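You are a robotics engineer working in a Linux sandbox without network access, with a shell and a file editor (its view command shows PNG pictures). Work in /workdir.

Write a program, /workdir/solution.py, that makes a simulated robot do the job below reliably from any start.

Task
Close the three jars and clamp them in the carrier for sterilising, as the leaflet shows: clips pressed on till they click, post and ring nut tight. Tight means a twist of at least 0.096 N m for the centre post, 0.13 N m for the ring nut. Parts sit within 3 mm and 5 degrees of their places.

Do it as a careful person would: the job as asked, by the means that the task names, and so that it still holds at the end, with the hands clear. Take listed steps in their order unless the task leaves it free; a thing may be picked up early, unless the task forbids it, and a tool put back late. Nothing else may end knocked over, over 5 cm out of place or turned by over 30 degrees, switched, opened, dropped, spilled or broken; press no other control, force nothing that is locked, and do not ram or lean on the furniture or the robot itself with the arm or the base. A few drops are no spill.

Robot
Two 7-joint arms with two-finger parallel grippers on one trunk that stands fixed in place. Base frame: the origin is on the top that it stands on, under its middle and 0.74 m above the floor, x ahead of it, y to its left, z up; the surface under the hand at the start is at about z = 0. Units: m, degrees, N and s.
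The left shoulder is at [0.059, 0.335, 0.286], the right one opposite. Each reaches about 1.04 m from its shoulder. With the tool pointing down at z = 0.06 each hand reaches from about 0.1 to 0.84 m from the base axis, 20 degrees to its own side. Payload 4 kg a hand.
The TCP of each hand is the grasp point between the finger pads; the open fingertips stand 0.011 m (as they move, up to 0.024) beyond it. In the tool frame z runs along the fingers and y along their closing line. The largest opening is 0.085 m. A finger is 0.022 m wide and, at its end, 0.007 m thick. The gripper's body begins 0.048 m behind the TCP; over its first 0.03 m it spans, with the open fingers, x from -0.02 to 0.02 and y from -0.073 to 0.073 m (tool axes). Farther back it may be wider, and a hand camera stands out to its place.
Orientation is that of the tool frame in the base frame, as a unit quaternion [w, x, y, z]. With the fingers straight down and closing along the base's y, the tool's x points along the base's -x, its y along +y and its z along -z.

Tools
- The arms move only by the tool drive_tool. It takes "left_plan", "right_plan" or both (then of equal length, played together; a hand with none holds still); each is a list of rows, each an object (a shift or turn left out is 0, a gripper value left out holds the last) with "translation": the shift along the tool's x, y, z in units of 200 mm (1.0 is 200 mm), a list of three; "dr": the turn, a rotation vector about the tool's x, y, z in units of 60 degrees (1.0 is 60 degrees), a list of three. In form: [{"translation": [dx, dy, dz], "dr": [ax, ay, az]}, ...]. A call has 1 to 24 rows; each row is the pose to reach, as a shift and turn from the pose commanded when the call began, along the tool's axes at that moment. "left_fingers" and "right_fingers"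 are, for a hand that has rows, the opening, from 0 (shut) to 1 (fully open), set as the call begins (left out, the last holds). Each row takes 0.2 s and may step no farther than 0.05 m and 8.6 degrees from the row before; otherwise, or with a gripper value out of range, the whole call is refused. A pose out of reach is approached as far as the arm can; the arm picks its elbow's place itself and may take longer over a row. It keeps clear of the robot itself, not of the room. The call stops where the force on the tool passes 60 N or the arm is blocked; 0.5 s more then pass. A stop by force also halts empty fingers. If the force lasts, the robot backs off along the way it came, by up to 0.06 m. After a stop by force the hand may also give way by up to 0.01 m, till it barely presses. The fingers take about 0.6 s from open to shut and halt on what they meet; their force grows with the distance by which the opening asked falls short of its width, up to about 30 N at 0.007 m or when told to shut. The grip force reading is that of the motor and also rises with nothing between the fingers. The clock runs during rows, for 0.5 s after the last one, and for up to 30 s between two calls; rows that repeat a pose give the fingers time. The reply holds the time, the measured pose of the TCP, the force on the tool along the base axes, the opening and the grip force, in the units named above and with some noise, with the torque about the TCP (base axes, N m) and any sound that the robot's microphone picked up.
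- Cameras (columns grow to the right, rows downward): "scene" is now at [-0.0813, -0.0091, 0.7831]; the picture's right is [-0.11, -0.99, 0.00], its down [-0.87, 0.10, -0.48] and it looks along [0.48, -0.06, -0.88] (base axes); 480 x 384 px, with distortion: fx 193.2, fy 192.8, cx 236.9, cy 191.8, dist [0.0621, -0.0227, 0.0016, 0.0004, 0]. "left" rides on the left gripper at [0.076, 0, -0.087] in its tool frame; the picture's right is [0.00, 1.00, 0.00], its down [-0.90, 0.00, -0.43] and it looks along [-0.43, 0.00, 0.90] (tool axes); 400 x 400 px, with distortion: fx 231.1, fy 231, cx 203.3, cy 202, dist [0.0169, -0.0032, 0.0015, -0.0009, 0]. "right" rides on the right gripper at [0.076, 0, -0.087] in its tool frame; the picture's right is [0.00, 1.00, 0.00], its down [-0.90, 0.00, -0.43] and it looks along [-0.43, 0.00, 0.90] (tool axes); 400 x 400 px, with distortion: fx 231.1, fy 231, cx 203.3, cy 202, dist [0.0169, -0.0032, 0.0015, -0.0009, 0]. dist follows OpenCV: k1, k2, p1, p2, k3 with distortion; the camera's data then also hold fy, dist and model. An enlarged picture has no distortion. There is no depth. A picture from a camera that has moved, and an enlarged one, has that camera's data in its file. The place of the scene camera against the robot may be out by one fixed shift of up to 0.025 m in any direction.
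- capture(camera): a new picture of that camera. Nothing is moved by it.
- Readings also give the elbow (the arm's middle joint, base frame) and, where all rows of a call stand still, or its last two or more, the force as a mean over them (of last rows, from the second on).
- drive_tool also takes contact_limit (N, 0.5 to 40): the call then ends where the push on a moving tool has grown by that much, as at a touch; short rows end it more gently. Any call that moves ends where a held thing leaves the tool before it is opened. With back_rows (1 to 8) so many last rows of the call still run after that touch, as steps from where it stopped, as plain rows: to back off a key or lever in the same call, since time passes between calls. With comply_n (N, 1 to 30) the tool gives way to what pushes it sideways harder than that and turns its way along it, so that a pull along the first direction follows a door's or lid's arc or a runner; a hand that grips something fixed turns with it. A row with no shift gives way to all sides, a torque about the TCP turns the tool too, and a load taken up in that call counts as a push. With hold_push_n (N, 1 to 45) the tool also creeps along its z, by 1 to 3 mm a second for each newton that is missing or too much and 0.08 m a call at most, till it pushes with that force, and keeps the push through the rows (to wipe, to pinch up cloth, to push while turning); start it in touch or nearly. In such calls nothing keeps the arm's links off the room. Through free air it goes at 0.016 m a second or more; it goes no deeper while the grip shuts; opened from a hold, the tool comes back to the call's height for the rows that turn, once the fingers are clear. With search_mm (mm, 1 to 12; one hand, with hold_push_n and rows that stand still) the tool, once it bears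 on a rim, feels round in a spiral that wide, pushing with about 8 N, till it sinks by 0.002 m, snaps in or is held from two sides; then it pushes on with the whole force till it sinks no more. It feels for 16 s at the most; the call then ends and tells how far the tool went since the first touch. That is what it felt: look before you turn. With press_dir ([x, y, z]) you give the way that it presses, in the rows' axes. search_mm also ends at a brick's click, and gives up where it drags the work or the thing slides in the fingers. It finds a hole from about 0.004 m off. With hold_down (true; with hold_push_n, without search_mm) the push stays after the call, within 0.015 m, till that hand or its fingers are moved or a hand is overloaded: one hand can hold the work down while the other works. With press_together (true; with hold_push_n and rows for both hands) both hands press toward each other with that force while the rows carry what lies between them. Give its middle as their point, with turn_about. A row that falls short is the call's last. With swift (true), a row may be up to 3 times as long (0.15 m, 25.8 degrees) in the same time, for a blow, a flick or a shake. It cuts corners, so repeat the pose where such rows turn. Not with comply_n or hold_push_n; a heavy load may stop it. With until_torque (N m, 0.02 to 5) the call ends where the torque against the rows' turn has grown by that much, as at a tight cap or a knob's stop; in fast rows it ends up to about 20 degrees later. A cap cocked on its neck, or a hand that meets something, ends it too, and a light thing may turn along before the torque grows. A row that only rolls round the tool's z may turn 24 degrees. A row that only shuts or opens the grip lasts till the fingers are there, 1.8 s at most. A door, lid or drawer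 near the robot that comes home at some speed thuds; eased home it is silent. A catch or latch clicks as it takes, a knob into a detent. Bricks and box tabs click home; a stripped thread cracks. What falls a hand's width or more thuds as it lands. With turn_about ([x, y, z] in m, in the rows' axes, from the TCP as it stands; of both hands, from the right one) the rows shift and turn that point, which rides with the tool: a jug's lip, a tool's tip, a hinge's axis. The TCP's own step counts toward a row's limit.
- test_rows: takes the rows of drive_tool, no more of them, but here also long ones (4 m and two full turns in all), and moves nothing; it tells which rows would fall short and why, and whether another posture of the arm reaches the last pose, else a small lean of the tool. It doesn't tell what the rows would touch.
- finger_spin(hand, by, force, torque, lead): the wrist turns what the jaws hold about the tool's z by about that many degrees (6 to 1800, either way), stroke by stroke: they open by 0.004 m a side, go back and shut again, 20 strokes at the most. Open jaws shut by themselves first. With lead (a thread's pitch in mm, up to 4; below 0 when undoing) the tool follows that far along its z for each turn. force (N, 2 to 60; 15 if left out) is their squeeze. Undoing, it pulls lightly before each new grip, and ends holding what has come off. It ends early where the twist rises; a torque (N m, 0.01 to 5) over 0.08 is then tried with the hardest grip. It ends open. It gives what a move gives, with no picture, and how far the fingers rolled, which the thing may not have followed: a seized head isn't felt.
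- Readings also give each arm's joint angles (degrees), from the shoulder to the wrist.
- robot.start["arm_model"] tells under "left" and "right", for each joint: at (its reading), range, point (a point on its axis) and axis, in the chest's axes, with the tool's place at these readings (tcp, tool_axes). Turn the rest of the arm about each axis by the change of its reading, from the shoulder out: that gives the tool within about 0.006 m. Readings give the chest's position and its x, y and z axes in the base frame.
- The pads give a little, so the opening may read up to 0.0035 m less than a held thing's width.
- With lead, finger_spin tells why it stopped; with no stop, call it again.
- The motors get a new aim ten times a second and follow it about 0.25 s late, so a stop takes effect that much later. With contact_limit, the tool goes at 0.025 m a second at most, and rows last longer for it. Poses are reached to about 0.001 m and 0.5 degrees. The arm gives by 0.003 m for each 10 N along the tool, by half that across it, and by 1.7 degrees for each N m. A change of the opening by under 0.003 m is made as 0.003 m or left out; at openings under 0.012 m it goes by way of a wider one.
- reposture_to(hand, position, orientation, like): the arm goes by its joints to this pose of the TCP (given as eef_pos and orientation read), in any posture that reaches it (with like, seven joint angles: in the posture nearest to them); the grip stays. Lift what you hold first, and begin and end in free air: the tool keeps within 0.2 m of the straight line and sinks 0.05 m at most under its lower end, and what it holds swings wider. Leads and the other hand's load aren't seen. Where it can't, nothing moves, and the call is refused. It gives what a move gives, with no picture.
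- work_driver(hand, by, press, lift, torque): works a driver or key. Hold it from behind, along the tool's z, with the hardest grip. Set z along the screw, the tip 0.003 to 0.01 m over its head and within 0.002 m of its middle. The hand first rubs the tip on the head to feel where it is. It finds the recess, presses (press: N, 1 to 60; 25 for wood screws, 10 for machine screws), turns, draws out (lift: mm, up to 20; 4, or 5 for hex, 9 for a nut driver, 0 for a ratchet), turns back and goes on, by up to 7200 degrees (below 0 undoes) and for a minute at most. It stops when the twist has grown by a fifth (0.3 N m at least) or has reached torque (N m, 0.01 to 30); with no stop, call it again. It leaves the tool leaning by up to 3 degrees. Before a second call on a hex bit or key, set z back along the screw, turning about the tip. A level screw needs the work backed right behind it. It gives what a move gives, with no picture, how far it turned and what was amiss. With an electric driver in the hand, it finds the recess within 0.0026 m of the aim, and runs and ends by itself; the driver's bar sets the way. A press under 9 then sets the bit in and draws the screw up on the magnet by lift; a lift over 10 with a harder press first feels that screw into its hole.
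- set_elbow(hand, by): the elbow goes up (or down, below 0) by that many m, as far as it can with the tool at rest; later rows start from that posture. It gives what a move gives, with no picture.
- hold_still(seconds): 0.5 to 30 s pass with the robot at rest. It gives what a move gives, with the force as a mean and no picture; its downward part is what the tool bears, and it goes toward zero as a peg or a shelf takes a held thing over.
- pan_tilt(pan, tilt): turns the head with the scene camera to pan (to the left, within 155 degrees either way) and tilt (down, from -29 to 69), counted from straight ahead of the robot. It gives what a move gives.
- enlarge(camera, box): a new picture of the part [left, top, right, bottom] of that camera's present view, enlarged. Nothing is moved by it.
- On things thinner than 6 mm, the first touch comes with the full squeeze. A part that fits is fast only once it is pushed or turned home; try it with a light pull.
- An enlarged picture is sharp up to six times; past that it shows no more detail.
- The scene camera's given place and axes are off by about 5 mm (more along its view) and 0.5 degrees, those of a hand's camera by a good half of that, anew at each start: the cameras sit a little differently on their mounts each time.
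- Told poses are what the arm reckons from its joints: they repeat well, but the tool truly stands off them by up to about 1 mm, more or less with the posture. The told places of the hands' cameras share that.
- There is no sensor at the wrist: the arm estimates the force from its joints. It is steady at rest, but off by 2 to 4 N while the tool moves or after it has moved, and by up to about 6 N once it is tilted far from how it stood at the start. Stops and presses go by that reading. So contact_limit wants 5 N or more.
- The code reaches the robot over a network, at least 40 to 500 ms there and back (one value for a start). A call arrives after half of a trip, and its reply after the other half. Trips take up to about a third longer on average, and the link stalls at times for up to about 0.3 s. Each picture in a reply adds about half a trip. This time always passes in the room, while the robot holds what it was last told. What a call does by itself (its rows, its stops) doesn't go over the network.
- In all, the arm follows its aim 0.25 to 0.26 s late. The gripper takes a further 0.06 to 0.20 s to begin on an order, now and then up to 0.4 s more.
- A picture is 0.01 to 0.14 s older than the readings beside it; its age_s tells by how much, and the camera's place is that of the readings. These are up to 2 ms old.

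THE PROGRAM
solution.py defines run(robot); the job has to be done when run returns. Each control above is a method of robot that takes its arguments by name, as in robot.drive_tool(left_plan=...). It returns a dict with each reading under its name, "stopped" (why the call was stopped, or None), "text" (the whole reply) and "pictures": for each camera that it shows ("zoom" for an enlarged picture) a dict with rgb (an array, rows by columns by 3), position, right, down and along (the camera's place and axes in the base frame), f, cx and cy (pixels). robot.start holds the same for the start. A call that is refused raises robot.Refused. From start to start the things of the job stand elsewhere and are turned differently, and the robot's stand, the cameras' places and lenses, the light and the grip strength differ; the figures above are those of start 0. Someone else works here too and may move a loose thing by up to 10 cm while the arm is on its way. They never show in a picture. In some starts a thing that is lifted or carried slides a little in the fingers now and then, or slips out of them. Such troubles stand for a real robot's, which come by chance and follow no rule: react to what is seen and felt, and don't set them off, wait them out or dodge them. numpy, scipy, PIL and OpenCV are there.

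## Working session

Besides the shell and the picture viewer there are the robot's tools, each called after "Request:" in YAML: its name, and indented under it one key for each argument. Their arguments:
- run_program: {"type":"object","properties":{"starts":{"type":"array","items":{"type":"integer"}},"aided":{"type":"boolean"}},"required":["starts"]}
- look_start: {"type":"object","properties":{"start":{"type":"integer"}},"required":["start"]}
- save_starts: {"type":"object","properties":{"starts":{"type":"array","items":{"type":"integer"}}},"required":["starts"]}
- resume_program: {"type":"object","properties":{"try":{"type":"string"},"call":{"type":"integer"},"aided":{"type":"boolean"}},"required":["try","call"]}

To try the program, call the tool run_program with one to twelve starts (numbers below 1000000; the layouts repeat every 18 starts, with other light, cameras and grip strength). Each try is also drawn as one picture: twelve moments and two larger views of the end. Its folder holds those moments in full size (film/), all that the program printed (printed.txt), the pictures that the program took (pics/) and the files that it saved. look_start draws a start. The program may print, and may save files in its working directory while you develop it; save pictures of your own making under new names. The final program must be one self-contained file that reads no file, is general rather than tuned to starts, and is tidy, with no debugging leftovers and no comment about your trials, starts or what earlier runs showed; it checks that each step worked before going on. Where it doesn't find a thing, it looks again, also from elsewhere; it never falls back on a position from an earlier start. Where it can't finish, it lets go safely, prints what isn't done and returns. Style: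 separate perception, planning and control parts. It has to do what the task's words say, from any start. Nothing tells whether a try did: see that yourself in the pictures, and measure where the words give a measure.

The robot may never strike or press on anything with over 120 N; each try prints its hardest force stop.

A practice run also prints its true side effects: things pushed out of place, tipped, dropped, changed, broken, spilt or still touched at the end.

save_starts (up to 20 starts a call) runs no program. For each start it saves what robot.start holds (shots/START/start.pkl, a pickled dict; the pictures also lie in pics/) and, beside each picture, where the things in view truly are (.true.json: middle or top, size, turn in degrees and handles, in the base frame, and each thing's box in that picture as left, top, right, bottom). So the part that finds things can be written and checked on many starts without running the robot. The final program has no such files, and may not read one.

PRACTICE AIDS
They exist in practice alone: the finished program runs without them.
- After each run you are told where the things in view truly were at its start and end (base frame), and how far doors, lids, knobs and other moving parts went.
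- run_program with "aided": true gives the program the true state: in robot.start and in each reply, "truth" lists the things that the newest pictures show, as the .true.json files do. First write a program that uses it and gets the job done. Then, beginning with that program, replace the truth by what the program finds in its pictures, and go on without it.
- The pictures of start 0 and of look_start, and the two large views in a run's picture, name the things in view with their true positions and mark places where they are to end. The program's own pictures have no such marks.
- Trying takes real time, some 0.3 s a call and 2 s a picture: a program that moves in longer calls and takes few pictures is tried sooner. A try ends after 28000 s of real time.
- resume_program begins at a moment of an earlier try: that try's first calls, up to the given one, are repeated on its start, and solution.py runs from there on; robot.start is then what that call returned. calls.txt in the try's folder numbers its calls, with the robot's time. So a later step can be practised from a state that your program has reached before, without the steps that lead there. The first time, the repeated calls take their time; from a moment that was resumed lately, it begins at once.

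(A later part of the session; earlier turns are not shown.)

```bash
cd /workdir/runs && grep -vE "^\S+ +\. |view " 027_start61/log.txt | awk -F'[[|]' '$2>=336' | cut -c1-190 | head -120
```

```text
[336|752s] strokes 720 720 2! 1! 0!
[336|752s] tighten 1455 2! 1! 0! True
[340|756s]   fit post 0.82/205 c1.21 (354.9,-56.1,26.7|y-14.8 t0.7) d [ 0.9  0.1 -3.4] 0.7 TRUE(355,-55,87|y-99 t0 z25-150)
[341|758s] DONE post (354.4,-54.7,24.3|y-14.8 t0.0) TRUE(355,-55,87|y-99 t0 z25-150)
[341|758s] next_move left jar (448.8,111.3,10.0|y-3.1 t0.0) w62/0 pitch 0->0 SEAT (383.2,-5.6,18.7|y-30.4 t0.0) cost 36 cpu 2.3
[351|777s]   fit jar 0.67/765 c1.60 (448.8,111.5,11.6|y-3.1 t0.0) d [-0.1  0.2  1.6] 0.0 TRUE(449,111,50|y-157 t0 z10-90)
[356|784s]   fit jar 0.63/757 c1.68 (448.4,111.4,11.8|y-3.1 t0.0) d [-0.3 -0.1  1.8] 0.0 TRUE(449,111,50|y-157 t0 z10-90)
[356|784s]   fit held_jar 0.64/760 c1.67 (448.5,111.6,12.0|y-3.1 t0.3) d [-0. -0.  2.] 0.3 TRUE(449,111,50|y-157 t0 z10-90)
[356|784s] measure_hold hold (0.3,-0.3,76.7|y-105.2 t179.7) seen (0.1,-0.3,74.7|y-105.2 t179.9) cpu 0.3
[359|788s]   fit held_jar 0.64/759 c1.70 (448.6,111.4,36.7|y-3.1 t0.3) d [0. 0. 0.] 0.0 TRUE(449,111,74|y-157 t0 z35-114)
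[359|788s]   fit held_jar 0.64/757 c1.71 (448.7,111.5,36.6|y-3.1 t0.4) d [ 0.   0.1 -0. ] 0.1 TRUE(449,111,74|y-157 t0 z35-114)
[359|788s] pick  cpu 1.2
[360|790s] !! drive_tool stopped in row 4 (left hand): the held thing left the tool; the commanded pose is now the measured o
[360|790s]    posture [14.2, 29.8, -30.2, 96.7, 17.3, 58.2, 66.2]
[360|790s] line_up SETBACK the left arm was stopped: stopped in row 4 (left hand): the held thing left the tool; the commanded pose is now the measured one
[360|790s] CLEAR HAND <run_path>.Setback: the left arm was stopped: stopped in row 4 (left hand): the held thing left the tool; the commanded pose is no
[370|805s]   identify jar 0.11 c0.14 (473.4,109.8,69.5|y-164.6 t108.0) mid [443.7  86.   57.2] TRUE(517,108,30|y-98 t87 z-12-71) [364, 367, 370]
[386|841s]   identify jar 0.35 c1.04 (542.3,108.2,32.3|y98.2 t93.7) mid [502.4 108.1  29.7] TRUE(517,108,30|y-98 t87 z-12-71) [379, 382, 386]
[386|841s] follow_leads 9 places missing [] cpu 3.9
[386|841s] next_move left jar (314.8,130.0,10.0|y1.4 t0.0) w62/0 pitch 0->0 SEAT (383.2,-5.6,18.7|y-0.4 t0.0) cost 61 cpu 1.5
[390|851s]   fit jar 0.63/764 c1.34 (314.5,130.3,11.5|y1.4 t0.0) d [-0.3  0.3  1.5] 0.0 TRUE(315,130,50|y-90 t0 z10-90)
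[395|858s]   fit jar 0.62/761 c1.46 (314.5,130.1,11.4|y1.4 t0.0) d [ 0.  -0.2  1.4] 0.0 TRUE(315,130,50|y-90 t0 z10-90)
[395|858s]   fit held_jar 0.62/757 c1.45 (314.5,130.2,11.6|y1.4 t0.0) d [-0.   0.1  1.6] 0.0 TRUE(315,130,50|y-90 t0 z10-90)
[395|858s] measure_hold hold (0.4,-0.2,77.2|y90.1 t179.8) seen (0.5,-0.2,75.6|y90.1 t179.8) cpu 0.3
[398|861s]   fit held_jar 0.58/760 c1.54 (313.8,130.3,36.6|y1.4 t0.0) d [-0. -0. -0.] 0.0 TRUE(314,130,75|y-90 t0 z35-114)
[398|861s]   fit held_jar 0.58/757 c1.56 (313.8,130.1,36.5|y1.4 t0.2) d [-0.  -0.1 -0.1] 0.2 TRUE(314,130,75|y-90 t0 z35-114)
[398|861s] pick  cpu 0.8
[401|866s]   fit held_jar 0.64/760 c1.58 (383.4,-5.8,50.1|y-0.1 t0.2) d [-0. -0. -0.] 0.0 TRUE(384,-6,88|y-91 t0 z48-128)
[401|866s]   fit held_jar 0.64/757 c1.53 (383.4,-5.9,50.0|y-0.1 t0.2) d [-0.  -0.1 -0.1] 0.1 TRUE(384,-6,88|y-91 t0 z48-128)
[402|866s]   fit carrier 0.60/442 c0.51 (354.1,-54.7,10.5|y60.1 t0.0) d [-0.3  0.   0.5] 0.5 TRUE(355,-55,25|y-90 t0 z10-39)
[405|870s]   fit held_jar 0.64/760 c1.55 (382.7,-5.9,38.6|y-0.1 t0.1) d [ 0. -0.  0.] 0.0 TRUE(383,-6,77|y-91 t0 z37-116)
[405|870s]   fit held_jar 0.64/758 c1.57 (382.7,-6.0,38.6|y-0.1 t0.1) d [ 0. -0.  0.] 0.1 TRUE(383,-6,77|y-91 t0 z37-116)
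[405|870s] line_up (382.5,-5.3,18.7|y-0.1 t0.0) cpu 0.8
[406|873s] lower 0.6 mm above cpu 0.0
[408|875s] check_seat
[410|877s]   fit jar 0.51/722 c0.84 (382.4,-3.0,16.2|y-0.1 t3.4) d [ 0.4 -0.  -2.5] 3.4 TRUE(383,-6,59|y-91 t0 z19-99)
[411|878s] DONE jar (382.5,-5.3,18.7|y-0.1 t0.0) TRUE(383,-6,59|y-91 t0 z19-99)
[411|878s] next_move left jar (221.2,144.0,10.0|y-4.0 t0.0) w62/0 pitch 15->15 SEAT (297.1,-54.8,18.7|y-74.9 t0.0) cost 117 cpu 0.8
[415|884s]   fit jar 0.76/623 c1.58 (220.6,143.9,11.6|y-4.0 t0.0) d [-0.6 -0.1  1.6] 0.0 TRUE(221,144,50|y83 t0 z10-90)
[421|892s]   fit jar 0.69/723 c1.43 (220.4,143.6,11.7|y-4.1 t0.0) d [-0.2 -0.3  1.7] 0.1 TRUE(221,144,50|y82 t0 z10-90)
[421|892s]   fit held_jar 0.69/722 c1.44 (220.4,143.7,11.9|y-4.1 t0.1) d [-0.   0.1  1.9] 0.1 TRUE(221,144,50|y82 t0 z10-90)
[421|892s] measure_hold hold (-15.4,-0.2,75.1|y134.0 t164.8) seen (-14.9,-0.1,73.3|y134.0 t164.8) cpu 0.3
[424|896s]   fit held_jar 0.66/722 c1.49 (220.7,143.3,36.8|y-4.1 t0.1) d [ 0. -0. -0.] 0.0 TRUE(221,143,75|y82 t0 z35-115)
[424|896s]   fit held_jar 0.66/720 c1.48 (220.8,143.2,36.7|y-4.1 t0.2) d [ 0.  -0.  -0.1] 0.1 TRUE(221,143,75|y82 t0 z35-115)
[424|896s] pick  cpu 0.9
[429|904s]   fit held_jar 0.69/722 c1.60 (297.5,-54.6,50.8|y-74.9 t0.3) d [-0.  -0.1  0. ] 0.0 TRUE(298,-55,88|y9 t0 z48-128)
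[429|904s]   fit held_jar 0.70/724 c1.58 (297.3,-54.8,50.5|y-74.8 t0.2) d [-0.1 -0.3 -0.3] 0.1 TRUE(298,-55,88|y9 t0 z48-128)
[430|904s]   fit carrier 0.52/475 c0.56 (354.1,-54.4,10.7|y60.2 t0.0) d [0.1 0.3 0.7] 0.1 
[433|908s]   fit held_jar 0.68/722 c1.55 (297.3,-54.4,38.7|y-74.9 t0.3) d [-0.  -0.1  0. ] 0.0 TRUE(298,-55,76|y9 t0 z36-116)
[433|908s]   fit held_jar 0.69/731 c1.54 (297.1,-54.6,38.5|y-74.8 t0.2) d [-0.1 -0.3 -0.2] 0.1 TRUE(298,-55,76|y9 t0 z36-116)
[433|908s] line_up (297.1,-54.7,18.7|y-74.9 t0.0) cpu 1.8
[434|912s] lower 0.8 mm above cpu 0.0
[436|914s] check_seat
[438|916s]   fit jar 0.74/622 c1.47 (297.6,-55.4,20.9|y-74.9 t0.2) d [ 0.5 -0.6  2.2] 0.2 TRUE(298,-55,59|y9 t0 z19-99)
[439|918s] DONE jar (297.1,-54.7,18.7|y-74.9 t0.0) TRUE(298,-55,59|y9 t0 z19-99)
[439|918s] next_move left jar (542.3,108.2,32.3|y0.1 t93.7) w55/0 pitch 24->60 DOWN (268.1,101.0,14.8|y-120.0 t10.0) cost 220 cpu 3.3
[444|933s]   fit jar 0.32/774 c0.84 (542.9,108.4,31.6|y0.1 t93.7) d [ 0.6  0.3 -0.7] 0.0 TRUE(517,108,30|y-98 t87 z-12-71)
[450|943s]   fit jar 0.39/762 c0.81 (543.6,107.9,32.5|y0.1 t93.7) d [ 0.7 -0.5  0.1] 0.0 TRUE(517,108,29|y-98 t87 z-12-71)
[450|943s]   fit held_jar 0.41/761 c0.81 (543.5,107.9,32.2|y0.1 t93.2) d [-0.1 -0.   0.3] 0.6 TRUE(517,108,29|y-98 t87 z-12-71)
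[450|943s] measure_hold hold (-31.6,-0.4,23.3|y-0.1 t110.0) seen (-31.5,-0.4,23.4|y-0.1 t110.6) cpu 0.3
[453|946s]   fit held_jar 0.37/761 c0.81 (543.8,108.4,57.1|y0.1 t93.1) d [-0. -0. -0.] 0.0 TRUE(517,108,54|y-98 t87 z13-96)
[453|946s]   fit held_jar 0.37/761 c0.80 (543.7,108.3,57.1|y0.0 t93.0) d [-0.1 -0.   0. ] 0.1 TRUE(517,108,54|y-98 t87 z13-96)
[453|946s] pick  cpu 1.3
[456|953s]   fit held_jar 0.41/761 c0.66 (268.4,100.2,35.0|y-119.8 t9.4) d [ 0. -0.  0.] 0.0 TRUE(266,96,61|y40 t171 z15-107)
[456|953s]   fit held_jar 0.41/761 c0.66 (268.4,100.1,35.0|y-119.8 t9.3) d [-0. -0. -0.] 0.1 TRUE(266,96,61|y40 t171 z15-107)
[457|956s] lower 11.7 mm above cpu 0.0
[468|976s]   identify seal 0.82 c1.06 (318.9,235.4,19.4|y180.0 t0.2) mid [315.3 235.4  20.7] TRUE(315,235,19|y-90 t0 z18-21) [462, 465, 468]
[477|993s]   identify seal 0.82 c1.08 (223.0,235.1,19.5|y-180.0 t0.3) mid [219.4 235.1  20.8] TRUE(219,235,19|y-90 t0 z18-21) [471, 474, 477]
[486|1007s]   identify nut 0.83 c0.99 (141.0,67.4,15.3|y69.2 t90.7) mid [165.9  57.9  14.9] TRUE(167,57,14|y69 t91 z-1-28) [480, 483, 486]
[495|1022s]   identify jar 0.33 c0.66 (275.7,109.9,15.0|y-9.7 t11.5) mid [270.9 103.6  54.2] TRUE(269,101,50|y40 t180 z10-90) [489, 492, 495]
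[512|1052s]   identify jar 0.33 c0.72 (275.1,107.9,16.9|y-7.8 t10.7) mid [270.2 102.3  56.2] TRUE(269,101,50|y40 t180 z10-90) [506, 509, 512]
[512|1052s] follow_leads 9 places missing [] cpu 3.9
[512|1052s] next_move left jar (275.1,107.9,15.1|y-131.0 t10.7) w62/0 pitch 11->0 SEAT (382.8,-103.7,18.7|y-104.8 t0.0) cost 158 cpu 0.8
[516|1059s]   fit jar 0.35/764 c0.55 (275.9,109.2,14.5|y-130.9 t10.7) d [ 0.8  1.4 -0.6] 0.1 TRUE(269,101,50|y40 t180 z10-90)
[521|1068s] pick SETBACK the fingers did not close on the jar
[521|1068s] CLEAR HAND <run_path>.Setback: the fingers did not close on the jar
[530|1082s]   identify jar 0.33 c0.74 (259.1,103.0,16.0|y-7.1 t10.7) mid [266.5 101.8  55.3] TRUE(269,101,50|y40 t180 z10-90) [524, 527, 530]
[530|1082s] next_move left jar (259.1,103.0,15.1|y-9.3 t10.7) w62/0 pitch 11->0 SEAT (382.8,-103.7,18.7|y-29.8 t0.0) cost 138 cpu 0.9
[534|1089s]   fit jar 0.34/766 c0.57 (260.2,103.7,14.0|y-8.4 t10.7) d [ 1.1  0.7 -1.1] 0.8 TRUE(269,101,50|y40 t180 z10-90)
[539|1099s] pick SETBACK the fingers did not close on the jar
[539|1099s] CLEAR HAND <run_path>.Setback: the fingers did not close on the jar
[552|1119s]   identify jar 0.34 c0.66 (273.4,111.3,17.3|y-5.7 t12.3) mid [269.9 103.5  56.3] TRUE(269,102,50|y40 t180 z10-90) [542, 545, 552]
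[571|1162s]   identify jar 0.32 c0.69 (274.9,113.0,19.4|y-6.7 t13.7) mid [270.4 104.7  58.3] TRUE(269,102,50|y40 t180 z10-90) [562, 567, 571]
[581|1181s]   identify jar 0.11 c0.23 (265.0,109.2,36.6|y20.2 t85.3) mid [271.4  69.8  39.9] TRUE(269,102,50|y40 t180 z10-90) [574, 577, 581]
[591|1200s]   identify jar 0.14 c0.24 (271.9,95.1,34.7|y-55.4 t53.9) mid [268.2 127.2  58.3] TRUE(269,102,50|y40 t180 z10-90) [585, 588, 591]
[591|1200s] follow_leads 9 places missing ['jar'] cpu 11.4
[600|1218s]   identify jar 0.32 c0.73 (263.5,102.9,15.2|y-10.3 t7.4) mid [268.6 102.2  54.8] TRUE(269,102,50|y40 t180 z10-90) [594, 597, 600]
[611|1241s]   identify jar 0.33 c0.61 (266.5,110.7,16.3|y-7.8 t10.5) mid [268.6 103.7  55.6] TRUE(269,102,50|y40 t180 z10-90) [604, 608, 611]
[611|1241s]   identify jar 0.32 c0.69 (264.2,106.0,15.0|y-11.3 t7.7) mid [268.8 103.2  54.6] TRUE(269,102,50|y40 t180 z10-90) [594, 597, 600]
[620|1260s]   identify jar 0.31 c0.66 (263.1,103.7,15.5|y1.1 t8.0) mid [268.4 101.9  55.1] TRUE(269,102,50|y40 t180 z10-90) [614, 617, 620]
[620|1260s] inspect jar [267.6 102.6   8. ] missing 1 cpu 16.9
[629|1278s]   identify jar 0.15 c0.33 (270.1,104.9,78.3|y-83.4 t116.9) mid [257.6  71.5  60.2] TRUE(269,102,50|y40 t180 z10-90) [623, 626, 629]
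[629|1278s]   identify jar 0.11 c0.22 (268.6,112.7,64.7|y-82.5 t106.5) mid [270.6  74.4  53.3] TRUE(269,102,50|y40 t180 z10-90) [623, 626, 629]
[629|1278s] inspect jar [267.6  22.6   8. ] missing 1 cpu 9.6
[639|1302s]   identify jar 0.12 c0.26 (272.7,96.6,79.2|y150.4 t113.8) mid [252.4 127.   63.1] TRUE(269,102,50|y40 t180 z10-90) [632, 636, 639]
[639|1302s]   identify jar 0.11 c0.20 (274.5,94.3,44.1|y-10.8 t79.4) mid [252.7 127.   51.5] TRUE(269,102,50|y40 t180 z10-90) [632, 636, 639]
[639|1302s] inspect jar [267.6 182.6   8. ] missing 1 cpu 9.0
[648|1324s]   identify jar 0.15 c0.38 (261.4,101.3,67.3|y152.6 t105.9) mid [223.  102.7  56.4] TRUE(269,102,50|y40 t180 z10-90) [642, 645, 648]
[648|1324s]   identify jar 0.15 c0.39 (261.9,101.2,67.7|y152.4 t105.6) mid [223.3 102.1  57. ] TRUE(269,102,50|y40 t180 z10-90) [642, 645, 648]
[648|1324s] inspect jar [187.6 102.6   8. ] missing 1 cpu 9.7
[657|1347s]   identify jar 0.10 c0.16 (253.4,99.8,59.2|y-110.2 t77.8) mid [292.2 104.5  67.7] TRUE(269,102,50|y40 t180 z10-90) [651, 654, 657]
[657|1347s]   identify jar 0.14 c0.29 (258.5,102.2,38.9|y-178.8 t58.2) mid [292.5 101.2  60. ] TRUE(269,102,50|y40 t180 z10-90) [651, 654, 657]
[657|1347s] inspect jar [347.6 102.6   8. ] missing 1 cpu 8.7
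[666|1369s]   identify jar 0.11 c0.18 (261.1,96.3,63.1|y-160.9 t110.8) mid [234.1  70.4  48.9] TRUE(269,102,50|y40 t180 z10-90) [660, 663, 666]
[666|1369s] inspect jar [187.6  22.6   8. ] missing 1 cpu 7.8
[718|1467s]   identify jar 0.33 c0.71 (274.7,109.3,17.4|y1.9 t10.6) mid [270.6 103.1  56.7] TRUE(269,102,50|y40 t180 z10-90) [712, 715, 718]
[727|1484s]   identify jar 0.35 c0.72 (275.9,107.0,15.9|y-11.2 t9.9) mid [270.1 103.3  55.3] TRUE(269,102,50|y40 t180 z10-90) [721, 724, 727]
[727|1484s] follow_leads 70 places missing [] cpu 10.8
[727|1484s] next_move left jar (275.9,107.0,14.7|y-147.4 t9.9) w62/0 pitch 10->0 SEAT (382.8,-103.7,18.7|y-59.8 t0.0) cost 183 cpu 1.0
[731|1493s]   fit jar 0.38/765 c0.57 (275.6,106.3,15.1|y-147.7 t9.9) d [-0.2 -0.7  0.4] 0.2 TRUE(269,102,50|y40 t180 z10-90)
[736|1502s] pick SETBACK the fingers did not close on the jar
[736|1502s] CLEAR HAND <run_path>.Setback: the fingers did not close on the jar
[745|1517s]   identify jar 0.32 c0.61 (262.0,108.0,15.2|y-6.3 t10.5) mid [267.6 103.4  54.5] TRUE(269,102,50|y40 t180 z10-90) [739, 742, 745]
[760|1548s]   identify jar 0.33 c0.69 (275.2,110.9,16.7|y0.0 t12.2) mid [270.4 103.9  55.8] TRUE(269,102,50|y40 t180 z10-90) [754, 757, 760]
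[769|1563s]   identify jar 0.17 c0.20 (267.4,111.9,39.8|y92.6 t57.7) mid [264.9  78.1  61.1] TRUE(269,102,50|y40 t180 z10-90) [763, 766, 769]
[779|1581s]   identify jar 0.10 c0.13 (297.3,58.7,32.2|y-130.7 t96.7) mid [268.2  31.6  27.5] TRUE(269,102,50|y40 t180 z10-90) [773, 776, 779]
[779|1581s] follow_leads 9 places missing ['jar'] cpu 12.2
[789|1598s]   identify jar 0.32 c0.71 (264.0,106.8,14.6|y-10.9 t8.2) mid [268.4 103.2  54.2] TRUE(269,102,50|y40 t180 z10-90) [782, 786, 789]
[799|1620s]   identify jar 0.31 c0.60 (275.3,108.7,17.4|y-6.9 t10.8) mid [270.6 102.8  56.7] TRUE(269,102,50|y40 t180 z10-90) [792, 796, 799]
[799|1620s]   identify jar 0.30 c0.72 (258.1,104.0,16.1|y-12.9 t12.2) mid [266.5 102.6  55.2] TRUE(269,102,50|y40 t180 z10-90) [782, 786, 789]
```

```bash
cd /workdir/runs && grep -E "identify jar|next_move|SETBACK|lower|DONE|measure_hold|!!" 027_start70/log.txt | awk -F'[[|]' '$2<=1100' | cut -c1-175 | head -75
```

```text
[113|180s]   identify jar 0.65 c1.47 (355.1,123.3,11.6|y-14.5 t0.3) mid [355.3 123.2  51.6] TRUE(355,124,50|y126 t0 z10-90) [106, 110, 113]
[143|229s]   identify jar 0.30 c0.83 (139.1,16.6,32.6|y-62.7 t92.0) mid [178.   25.9  31.2] TRUE(164,23,30|y110 t87 z-14-74) [136, 140, 143]
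[161|260s]   identify jar 0.33 c1.01 (202.1,31.9,28.8|y89.4 t86.4) mid [163.4  22.2  31.3] TRUE(164,23,30|y110 t87 z-14-74) [155, 158, 161]
[268|426s] next_move right post (254.5,14.6,10.0|y-9.8 t0.0) w18/0 pitch 0->0 SEAT (404.9,-55.9,24.3|y-30.3 t0.0) cost 31 cpu 0.6
[278|440s] measure_hold hold (0.3,0.6,94.9|y105.2 t179.7) seen (0.9,0.0,93.9|y105.2 t179.2) cpu 0.2
[289|452s] lower 5.7 mm above cpu 0.0
[298|593s] DONE post (405.3,-54.6,24.3|y-30.4 t0.0) TRUE(405,-55,87|y-111 t0 z25-150)
[298|593s] next_move left jar (355.3,123.2,10.0|y-14.5 t0.0) w62/0 pitch 0->0 SEAT (434.1,-5.4,18.7|y-30.4 t0.0) cost 49 cpu 0.6
[310|610s] measure_hold hold (-0.5,0.2,77.5|y-45.0 t179.9) seen (-0.4,0.1,75.5|y-45.0 t179.7) cpu 0.2
[321|623s] lower 0.3 mm above cpu 0.0
[336|642s] DONE jar (433.6,-6.4,18.7|y-30.5 t0.0) TRUE(434,-6,59|y110 t0 z19-99)
[336|642s] next_move SETBACK no jar can be reached
[345|655s]   identify jar 0.32 c0.90 (138.8,16.1,30.3|y-71.8 t91.8) mid [177.6  25.7  29. ] TRUE(164,23,30|y110 t87 z-14-74) [339, 342, 345]
[354|669s]   identify jar 0.31 c0.80 (201.3,31.9,27.5|y-69.9 t86.9) mid [162.6  22.1  29.6] TRUE(164,23,30|y110 t87 z-14-74) [348, 351, 354]
[354|669s] next_move SETBACK no jar can be reached
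[363|684s]   identify jar 0.39 c0.97 (201.2,31.8,27.3|y6.5 t86.8) mid [162.4  22.   29.6] TRUE(164,23,30|y110 t87 z-14-74) [357, 360, 363]
[372|699s]   identify jar 0.36 c0.87 (201.6,31.8,27.6|y-70.2 t87.0) mid [162.8  22.   29.7] TRUE(164,23,30|y110 t87 z-14-74) [366, 369, 372]
[387|724s]   identify jar 0.16 c0.34 (175.1,21.5,28.5|y-81.0 t85.4) mid [135.2  20.   31.6] TRUE(164,23,30|y110 t87 z-14-74) [381, 384, 387]
[396|738s]   identify jar 0.16 c0.30 (139.4,18.3,42.0|y-93.7 t86.5) mid [179.   23.3  44.4] TRUE(164,23,30|y110 t87 z-14-74) [390, 393, 396]
[406|764s]   identify jar 0.22 c0.40 (151.7,18.6,35.2|y166.6 t75.6) mid [189.6  26.6  45.2] TRUE(164,23,30|y110 t87 z-14-74) [399, 403, 406]
[406|764s]   identify jar 0.22 c0.42 (152.4,18.5,35.5|y164.8 t75.4) mid [190.3  26.3  45.6] TRUE(164,23,30|y110 t87 z-14-74) [399, 403, 406]
[415|784s]   identify jar 0.13 c0.24 (179.3,11.1,36.0|y-112.4 t61.3) mid [177.3  46.1  55.2] TRUE(164,23,30|y110 t87 z-14-74) [409, 412, 415]
[415|784s]   identify jar 0.14 c0.20 (162.2,10.1,36.0|y-148.5 t70.1) mid [170.   46.9  49.6] TRUE(164,23,30|y110 t87 z-14-74) [409, 412, 415]
[443|842s]   identify jar 0.16 c0.32 (175.1,28.7,30.9|y-137.5 t59.6) mid [204.9  46.1  51.1] TRUE(164,23,30|y110 t87 z-14-74) [437, 440, 443]
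[443|842s]   identify jar 0.16 c0.28 (167.2,26.5,63.9|y-54.5 t94.3) mid [202.   45.9  60.9] TRUE(164,23,30|y110 t87 z-14-74) [437, 440, 443]
[500|940s]   identify jar 0.35 c0.88 (603.0,93.5,30.8|y-178.8 t93.0) mid [563.4  98.2  28.7] TRUE(578,98,30|y-100 t87 z-16-75) [494, 497, 500]
[500|940s] next_move left jar (603.0,93.5,30.8|y-6.8 t93.0) w55/0 pitch 23->60 DOWN (321.0,138.4,14.8|y-150.0 t10.0) cost 184 cpu 3.2
[510|962s] measure_hold hold (-32.0,0.1,23.6|y0.8 t110.0) seen (-32.6,0.2,22.5|y0.8 t108.9) cpu 0.3
[520|985s] lower 12.1 mm above cpu 0.0
[549|1029s]   identify jar 0.34 c0.72 (318.1,141.7,14.7|y-7.6 t6.9) mid [322.  138.9  54.4] TRUE(322,139,50|y-8 t180 z10-90) [543, 546, 549]
[566|1057s]   identify jar 0.33 c0.62 (316.7,142.7,14.6|y-11.4 t8.6) mid [321.5 139.1  54.2] TRUE(322,139,50|y-8 t180 z10-90) [560, 563, 566]
[575|1073s]   identify jar 0.13 c0.26 (300.6,146.8,36.3|y-130.7 t89.6) mid [340.  140.   36.6] TRUE(322,139,50|y-8 t180 z10-90) [569, 572, 575]
[584|1088s]   identify jar 0.09 c0.06 (363.7,143.2,37.6|y-137.5 t78.1) mid [402.7 146.5  45.8] TRUE(322,139,50|y-8 t180 z10-90) [578, 581, 584]
[593|1107s]   identify jar 0.29 c0.63 (328.0,152.0,21.2|y0.2 t14.5) mid [323.  143.4  60. ] TRUE(322,139,50|y-8 t180 z10-90) [587, 590, 593]
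[602|1126s]   identify jar 0.33 c0.58 (327.0,144.3,16.2|y-5.1 t9.4) mid [323.1 139.   55.7] TRUE(322,139,50|y-8 t180 z10-90) [596, 599, 602]
[602|1126s]   identify jar 0.31 c0.68 (327.8,152.0,21.3|y-0.9 t14.4) mid [323.7 143.   60. ] TRUE(322,139,50|y-8 t180 z10-90) [587, 590, 593]
[611|1143s]   identify jar 0.34 c0.72 (313.8,138.2,15.0|y-13.2 t9.8) mid [320.6 138.3  54.4] TRUE(322,139,50|y-8 t180 z10-90) [605, 608, 611]
[611|1143s] next_move left jar (313.8,138.2,14.7|y1.3 t9.8) w62/0 pitch 10->0 SEAT (347.7,-55.1,18.7|y-45.5 t0.0) cost 58 cpu 0.9
[620|1158s] pick SETBACK the fingers did not close on the jar
[629|1174s]   identify jar 0.36 c0.68 (324.3,140.4,24.6|y-1.3 t3.0) mid [322.6 139.2  64.5] TRUE(322,140,50|y-8 t180 z10-90) [623, 626, 629]
[644|1202s]   identify jar 0.32 c0.58 (327.2,133.5,15.1|y-7.2 t9.1) mid [323.3 138.5  54.6] TRUE(322,140,50|y-8 t180 z10-90) [638, 641, 644]
[653|1218s]   identify jar 0.17 c0.34 (303.8,155.1,73.5|y-43.1 t114.0) mid [332.3 132.2  57.2] TRUE(322,140,50|y-8 t180 z10-90) [647, 650, 653]
[662|1234s]   identify jar 0.09 c0.13 (310.6,125.8,65.9|y-42.9 t103.1) mid [305.8  87.2  56.8] TRUE(322,140,50|y-8 t180 z10-90) [656, 659, 662]
[671|1250s]   identify jar 0.29 c0.57 (329.2,142.8,14.1|y-8.5 t8.7) mid [323.5 140.6  53.6] TRUE(322,140,50|y-8 t180 z10-90) [665, 668, 671]
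[680|1270s]   identify jar 0.30 c0.61 (313.8,136.6,15.8|y-3.6 t10.5) mid [321.  138.4  55.1] TRUE(322,140,50|y-8 t180 z10-90) [674, 677, 680]
[680|1270s]   identify jar 0.30 c0.61 (327.6,146.8,14.4|y-4.3 t10.1) mid [322.9 141.6  53.8] TRUE(322,140,50|y-8 t180 z10-90) [665, 668, 671]
[689|1287s]   identify jar 0.31 c0.60 (329.1,143.3,16.2|y-14.1 t9.3) mid [323.7 139.8  55.7] TRUE(322,140,50|y-8 t180 z10-90) [683, 686, 689]
[698|1301s]   identify jar 0.15 c0.29 (324.1,142.5,44.2|y102.3 t56.0) mid [322.9 109.3  66.6] TRUE(322,140,50|y-8 t180 z10-90) [692, 695, 698]
[698|1301s]   identify jar 0.16 c0.28 (324.0,144.2,41.3|y102.2 t54.8) mid [322.9 111.6  64.4] TRUE(322,140,50|y-8 t180 z10-90) [692, 695, 698]
[708|1325s]   identify jar 0.12 c0.29 (324.8,125.2,33.5|y-53.2 t88.0) mid [320.9 165.   34.9] TRUE(322,140,50|y-8 t180 z10-90) [702, 705, 708]
[708|1325s]   identify jar 0.10 c0.19 (322.2,128.9,36.4|y-39.1 t83.9) mid [324.7 168.6  40.6] TRUE(322,140,50|y-8 t180 z10-90) [702, 705, 708]
[717|1345s]   identify jar 0.13 c0.23 (314.3,134.5,74.1|y-2.1 t112.2) mid [348.4 149.1  59. ] TRUE(322,140,50|y-8 t180 z10-90) [711, 714, 717]
[726|1367s]   identify jar 0.15 c0.16 (313.9,157.4,50.8|y-164.9 t101.9) mid [290.9 189.1  42.5] TRUE(322,140,50|y-8 t180 z10-90) [720, 723, 726]
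[726|1367s]   identify jar 0.15 c0.16 (313.4,157.7,53.1|y-174.0 t99.7) mid [291.  190.1  46.4] TRUE(322,140,50|y-8 t180 z10-90) [720, 723, 726]
[792|1492s]   identify jar 0.32 c0.65 (314.1,136.5,14.8|y-3.6 t9.7) mid [320.5 138.5  54.2] TRUE(322,140,50|y-8 t180 z10-90) [786, 789, 792]
[801|1506s]   identify jar 0.17 c0.00 (345.0,293.5,55.4|y-14.3 t113.7) mid [379.9 304.4  39.3] TRUE(322,140,50|y-8 t180 z10-90) [795, 798, 801]
[810|1521s]   identify jar 0.20 c0.00 (243.2,324.3,40.5|y-79.3 t95.4) mid [283.1 323.8  36.8] TRUE(322,140,50|y-8 t180 z10-90) [804, 807, 810]
[819|1538s]   identify jar 0.14 c0.32 (326.5,135.0,32.3|y9.3 t55.7) mid [293.9 140.6  54.8] TRUE(322,140,50|y-8 t180 z10-90) [813, 816, 819]
[819|1538s]   identify jar 0.13 c0.27 (328.1,139.8,30.1|y24.5 t52.8) mid [296.2 139.3  54.3] TRUE(322,140,50|y-8 t180 z10-90) [813, 816, 819]
[831|1568s]   identify jar 0.30 c0.27 (431.6,-9.9,80.6|y-2.4 t4.7) mid [433.3  -7.1 120.4] TRUE(434,-6,59|y110 t0 z19-99) [822, 826, 831]
[831|1568s]   identify jar 0.33 c0.28 (430.7,-4.7,82.3|y-0.3 t3.5) mid [432.8  -5.9 122.2] TRUE(434,-6,59|y110 t0 z19-99) [822, 826, 831]
[870|1662s]   identify jar 0.22 c0.00 (362.1,-106.7,19.0|y-38.6 t79.3) mid [354.4 -68.1  26.4] TRUE(434,-6,59|y110 t0 z19-99) [862, 866, 870]
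[870|1662s]   identify jar 0.21 c0.00 (348.0,-28.1,44.1|y-28.5 t99.1) mid [363.8 -64.3  37.8] TRUE(434,-6,59|y110 t0 z19-99) [862, 866, 870]
[905|1741s]   identify jar 0.29 c0.08 (433.5,-13.3,119.3|y-162.9 t64.9) mid [467.9 -24.7 136.2] TRUE(434,-6,59|y110 t0 z19-99) [894, 897, 905]
[905|1741s]   identify jar 0.56 c0.91 (433.0,-5.9,20.6|y3.1 t1.1) mid [433.6  -6.3  60.6] TRUE(434,-6,59|y110 t0 z19-99) [894, 897, 905]
[914|1766s]   identify jar 0.54 c1.14 (434.2,-7.1,20.8|y-1.3 t0.1) mid [434.3  -7.   60.8] TRUE(434,-6,59|y110 t0 z19-99) [908, 911, 914]
[970|1886s] next_move left jar (201.2,31.8,27.4|y-165.7 t86.8) w55/0 pitch 23->23 DOWN (304.9,94.9,37.6|y180.0 t87.1) cost 423 cpu 4.3
[979|1908s] measure_hold hold (-34.3,0.1,-0.5|y-179.4 t69.8) seen (-33.6,0.1,-2.0|y-179.4 t69.9) cpu 0.3
[986|1917s] lower 12.0 mm above cpu 0.0
[1015|1963s]   identify jar 0.41 c0.98 (304.7,95.0,37.6|y-69.0 t87.0) mid [264.7  94.4  39.7] TRUE(266,95,40|y95 t87 z-6-85) [1009, 1012, 1015]
[1015|1963s] next_move left jar (304.7,95.0,37.5|y-179.2 t87.0) w55/0 pitch 34->60 DOWN (271.9,94.9,14.8|y-149.6 t10.0) cost 414 cpu 2.6
[1024|1982s] measure_hold hold (-30.6,0.1,23.2|y-59.2 t109.8) seen (-30.6,0.3,22.8|y-58.6 t110.1) cpu 0.3
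[1029|1990s] !! drive_tool stopped in row 1 (left hand): the force on the tool passed its limit at 64 N (the readings are from 
[1036|2001s] lower 0.1 mm above cpu 0.0
[1047|2017s]   identify jar 0.42 c0.92 (304.2,94.0,36.9|y-66.0 t87.0) mid [264.3  93.4  39. ] TRUE(265,94,40|y95 t87 z-6-85) [1041, 1044, 1047]
```

```bash
cd /workdir/runs && head -40 027_start72/log.txt | cut -c1-230; ls 027_start61/o | grep -E "^0(370|386|444|450|456|495)"
```

```text
[3|4s]     . drive l 6  [489.5 -57.  239.8] F [1.1, 1.6, -0.5] Mz -0.14 o 0.0852 g 0.1 
[5|5s] view left cpu 0.4
[6|10s]     . drive l 13  [263.2  31.5 290.8] F [-0.9, 1.1, 0.8] Mz -0.05 o 0.0852 g 0.0 
[8|11s] view left cpu 0.3
[8|11s] find_carrier (400.4,-56.5,10.0|y59.5 t0.0) cpu 1.0
[9|17s]     . drive l 24  [437.  350.6 328.8] F [-0.1, -0.5, -0.8] Mz -0.18 o 0.0852 g 0.1 
[10|18s]     . drive l 1  [444.6 362.6 329.6] F [-0.8, -0.3, -0.4] Mz 0.04 o 0.0852 g 0.0 
[11|35s]     . repos r 0  [ 201.2 -722.5  472.8] F [-1.9, 1.8, 1.0] Mz -0.24 o 0.0852 g 0.0 
[12|40s]     . repos r 0  [ 241.4 -743.9  474.1] F [-1.1, 1.6, 1.2] Mz -0.09 o 0.0852 g 0.1 ['the right forearm leant on something, up to 60 N', 'hardest press of base, trunk or arm so far: 58 N', 'stops so far: 1', 'stopped (righ
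[12|40s] !! reposture_to stopped (right hand): the arm was blocked (forearm on something outside); the commanded pose is now 
[12|40s]    posture [-135.4, 39.5, -106.9, 75.5, 28.0, 82.1, 151.2]
[13|58s]     . repos r 0  [ 197.6 -602.9  479. ] F [1.9, 0.9, 0.7] Mz 0.03 o 0.0852 g 0.1 ['hardest press of base, trunk or arm so far: 58 N', 'stops so far: 1']
[14|61s]     . repos r 0  [ 153.8 -611.4  367.4] F [0.2, 1.8, 3.5] Mz 0.0 o 0.0852 g 0.0 ['hardest press of base, trunk or arm so far: 58 N', 'stops so far: 1']
[15|63s]     . repos r 0  [ 104.6 -582.5  277.8] F [-0.8, 1.5, 0.9] Mz -0.09 o 0.0852 g 0.1 ['hardest press of base, trunk or arm so far: 58 N', 'stops so far: 1']
[16|66s]     . repos r 0  [-147.2 -588.4  221.5] F [0.3, -1.2, -0.6] Mz 0.01 o 0.0852 g 0.1 ['hardest press of base, trunk or arm so far: 58 N', 'stops so far: 1']
[17|69s]     . repos r 0  [-359.7 -462.3  271.5] F [0.9, -1.8, -2.2] Mz -0.22 o 0.0852 g 0.1 ['hardest press of base, trunk or arm so far: 58 N', 'stops so far: 1']
[18|72s]     . repos r 0  [-475.1 -241.9  390.7] F [0.4, -0.9, -0.3] Mz 0.07 o 0.0852 g 0.1 ['hardest press of base, trunk or arm so far: 58 N', 'stops so far: 1']
[19|74s]     . repos r 0  [-334.2 -205.9  645.4] F [-0.8, -0.9, -1.8] Mz 0.03 o 0.0852 g 0.1 ['hardest press of base, trunk or arm so far: 58 N', 'stops so far: 1']
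[20|76s]     . repos r 0  [-209.8 -302.5  698.4] F [-1.6, 0.7, -1.3] Mz 0.34 o 0.0852 g 0.1 ['hardest press of base, trunk or arm so far: 58 N', 'stops so far: 1']
[21|79s]     . repos r 0  [ -22.1 -355.3  730.5] F [-1.8, -1.6, -2.5] Mz 0.04 o 0.0852 g 0.0 ['hardest press of base, trunk or arm so far: 58 N', 'stops so far: 1']
[22|82s]     . repos r 0  [ 223.8 -416.7  646.7] F [-6.4, 14.0, 6.6] Mz 0.36 o 0.084 g 0.0 ['hardest press of base, trunk or arm so far: 58 N', 'stops so far: 1']
[23|84s]     . repos r 0  [ 295.3 -412.6  595.5] F [-5.8, 7.6, 1.7] Mz 0.27 o 0.0848 g 0.1 ['hardest press of base, trunk or arm so far: 58 N', 'stops so far: 2, the hardest at 60 N', 'stopped (right hand): the force on the tool p
[23|84s] !! reposture_to stopped (right hand): the force on the tool passed its limit at 60 N (the readings are from after th
[23|84s]    posture [-115.2, -38.0, -73.9, 65.6, 21.3, 111.0, 42.8]
[24|86s]     . repos r 0  [ 435.  -395.8  477.3] F [-5.2, 8.5, 5.1] Mz 0.1 o 0.0855 g 0.2 ['hardest press of base, trunk or arm so far: 58 N', 'stops so far: 2, the hardest at 60 N']
[25|88s]     . repos r 0  [ 527.8 -317.5  440.3] F [0.1, -1.2, -1.5] Mz -0.07 o 0.0852 g 0.1 ['hardest press of base, trunk or arm so far: 58 N', 'stops so far: 2, the hardest at 60 N']
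[26|89s]     . drive r 1  [ 528.  -317.6  440.5] F [0.4, -1.1, -1.6] Mz -0.14 o 0.0852 g 0.0 ['hardest press of base, trunk or arm so far: 58 N', 'stops so far: 2, the hardest at 60 N']
[27|94s]     . drive l 16  [455.7 -24.8 185.5] F [0.6, 1.4, -1.0] Mz -0.06 o 0.0852 g 0.1 ['hardest press of base, trunk or arm so far: 58 N', 'stops so far: 2, the hardest at 60 N']
[29|95s] view left cpu 0.4
[30|98s]     . drive l 7  [506.7 128.  167.2] F [1.0, 1.3, -0.8] Mz -0.3 o 0.0852 g 0.0 ['hardest press of base, trunk or arm so far: 58 N', 'stops so far: 2, the hardest at 60 N']
[32|99s] view left cpu 0.3
[33|104s]     . drive l 18  [444.6 -23.5 220.1] F [0.0, 0.9, -1.9] Mz -0.05 o 0.0852 g 0.0 ['hardest press of base, trunk or arm so far: 58 N', 'stops so far: 2, the hardest at 60 N']
[35|105s] view left cpu 0.4
[36|107s]     . drive l 5  [427.3 -30.2 219.8] F [-0.5, 0.9, -1.7] Mz -0.13 o 0.0852 g 0.0 ['hardest press of base, trunk or arm so far: 58 N', 'stops so far: 2, the hardest at 60 N']
[37|109s]     . drive l 5  [409.2 -37.6 220.3] F [1.1, 0.0, -1.3] Mz -0.09 o 0.0852 g 0.0 ['hardest press of base, trunk or arm so far: 58 N', 'stops so far: 2, the hardest at 60 N']
[38|111s]     . drive l 5  [391.5 -44.7 219.9] F [-0.1, 1.0, -1.5] Mz -0.12 o 0.0852 g 0.1 ['hardest press of base, trunk or arm so far: 58 N', 'stops so far: 2, the hardest at 60 N']
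[39|115s]     . drive l 13  [345.4 -63.6 218.9] F [-0.8, 1.0, -0.2] Mz -0.08 o 0.0852 g 0.1 ['hardest press of base, trunk or arm so far: 58 N', 'stops so far: 2, the hardest at 60 N']
[41|116s] view left cpu 0.6
[41|116s] calibrate left [1.3 1.3 0.6] [-0.1, 0.18, -0.01] carrier (404.3,-55.5,10.0|y59.8 t0.0) cpu 2.1
[42|122s]     . drive l 21  [550.3 103.  242.8] F [0.2, 1.6, -1.6] Mz -0.11 o 0.0852 g 0.1 ['hardest press of base, trunk or arm so far: 58 N', 'stops so far: 2, the hardest at 60 N']
0370_id_jar.jpg
0386_id_jar.jpg
0444_jar0.jpg
0450_held_jar1.jpg
0450_jar0.jpg
0456_held_jar0.jpg
0456_held_jar1.jpg
0495_id_jar.jpg
```

View /workdir/runs/027_start61/o/0386_id_jar.jpg

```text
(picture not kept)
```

```bash
cd /workdir/runs && cat ../tools/rl.py; cat ../tools/hits.py; ls 027_start72 027_start72/film; sed -n 10,26p 027_start72/calls.txt | cut -c1-260
```

```text
"""Loads pictures, fits and states that a development run saved."""
import sys,pickle,glob,time,json; sys.path.insert(0,'/workdir/tools')
from data import source
G=source('89'); globals().update({k:v for k,v in G.items() if not k.startswith('__')})
from PIL import Image
import viz
np.set_printoptions(precision=1,suppress=True,linewidth=200)
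K={k.name:k for k in (BOARD,STICKS,CARRIER,POST,JAR,SEAL,LID,CLIP,HOLDER,NUT)}
def rd(run): return run if run.startswith('/') else '/workdir/runs/'+run
def pp(pose): return '(%.1f,%.1f,%.1f|y%.1f t%.1f)'%(*(pose[:3,3]*1e3),bearing(pose[:3,0]),angle_between(pose[:3,2],Z))
def pic(run,n,error=None):
    d=pickle.load(open(f'{rd(run)}/p/{n}.pkl','rb')); cam=Camera(d['data']); cam.mount=d['mount']; cam.error=d['error'] if error is None else error[d['side']]
    cam.cast=d.get('cast',cam.cast); hand=[]
    for half,pose in d['hand']:
        b=Box((0,1),(0,1),(0,1)); b.half,b.pose=half,pose; hand.append(b)
    p=Picture(d['data'],cam,d['tool'] if 'tool' in d else frame(d['data']['position'],d['data']['down'],d['data']['along'])@inverse(cam.mount),hand); p.n=n; p.truth=d['truth']; return p
def numbers(run): return sorted(int(f.split('/')[-1][:-4]) for f in glob.glob(rd(run)+'/p/[0-9]*.pkl'))
def errors(run):
    out={}
    for n in numbers(run)[:70]:
        d=pickle.load(open(f'{rd(run)}/p/{n}.pkl','rb')); out[d['side']]=d['error']
    return out
def parts_from(rows):
    out=[]
    for name,pose,*flags in rows:
        p=Part(K[name],pose); p.held,p.lost,p.fitted=flags; out.append(p)
    return out
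def states(run): return sorted(glob.glob(rd(run)+'/state*.pkl'),key=lambda f:int(f.split('state')[-1][:-4]))
def sheet(ims,out='/workdir/v/a.png',cols=4,size=400):
    ims=[(i if isinstance(i,Image.Image) else Image.open(i) if isinstance(i,str) else Image.fromarray((255*(i.rgb/255)**(1/1.3)).astype(np.uint8))).convert('RGB') for i in ims]
    ims=[i.resize((int(size*i.width/i.height),size),Image.LANCZOS) for i in ims]; w=max(i.width for i in ims)
    M=Image.new('RGB',(w*min(cols,len(ims)),size*((len(ims)+cols-1)//cols)))
    for k,i in enumerate(ims): M.paste(i,(k%cols*w,k//cols*size))
    M.save(out)
from st import *
import re,os
def moves(run):
    f=open(f'/workdir/runs/{run}/moves.pkl','rb'); out={}
    while True:
        try: c,name,k,b,a=pickle.load(f); out[c]=(name,k,b,a)
        except EOFError: return out
if __name__=='__main__':
  for run,call in (('025_start54',778),('025_start61',836),('025_start70',747),('025_start70',1092),('022_start14',210),('022_start14',211),('021_start14',826)):
    ss=sorted(int(f.split('state')[-1][:-4]) for f in glob.glob(f'/workdir/runs/{run}/state*.pkl'))
    S=pickle.load(open(f'/workdir/runs/{run}/state{([s for s in ss if s<call] or ss)[-1]}.pkl','rb'))
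    m=mock.Mock(int(run.split('start')[1])%18,G); crew=Crew(Link(m),S['board']); sp=crew.space; arm=crew.arms[1]
    arm.kinematics=Kinematics(S['model']['right'],shift(0,0,0.2859))
    name,k,b,a=moves(run)[call]
    print(run,call,name,'board',S['board'][:2,3]*1e3)
    for tag,q in (('before',b),('after',a)):
        q=np.array(q['right_joint angles']); _,c,r=sp.balls(arm,q[None]); c=c[0]; pts=arm.kinematics.forward(q[None])[1][0]
        out=[]
        for i,s in enumerate(sp.furniture+[sp.towel]): d=s.distance(c[:11])-r[:11]; out.append((round(d.min()*1e3),'f%d/b%d'%(i,d.argmin())))
        print('  ',tag,q,'shoulder',carry(inverse(sp.board),pts[1])*1e3,'elbow',carry(inverse(sp.board),pts[3])*1e3,sorted(out)[:3])
027_start72:
calls.txt
film
film.png
log.txt
moves.pkl
o
p
pics
printed.txt
solution.py
state1072.pkl
state275.pkl
state304.pkl
state367.pkl
state403.pkl
state438.pkl
state478.pkl
state526.pkl
state570.pkl
state597.pkl
state623.pkl
state648.pkl
state716.pkl
state811.pkl
state907.pkl
state937.pkl

027_start72/film:
00_0s.png
01_58s.png
02_122s.png
03_173s.png
04_270s.png
05_419s.png
06_647s.png
07_987s.png
08_1156s.png
09_1382s.png
10_1728s.png
11_1965s.png
10 17.6 s drive_tool
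11 35.4 s reposture_to
12 40.1 s reposture_to
13 58.5 s reposture_to
14 60.8 s reposture_to
15 63.0 s reposture_to
16 65.5 s reposture_to
17 68.7 s reposture_to
18 71.9 s reposture_to
19 73.8 s reposture_to
20 75.7 s reposture_to
21 79.1 s reposture_to
22 82.1 s reposture_to
23 83.7 s reposture_to
24 86.3 s reposture_to
25 88.3 s reposture_to
26 89.1 s drive_tool
```

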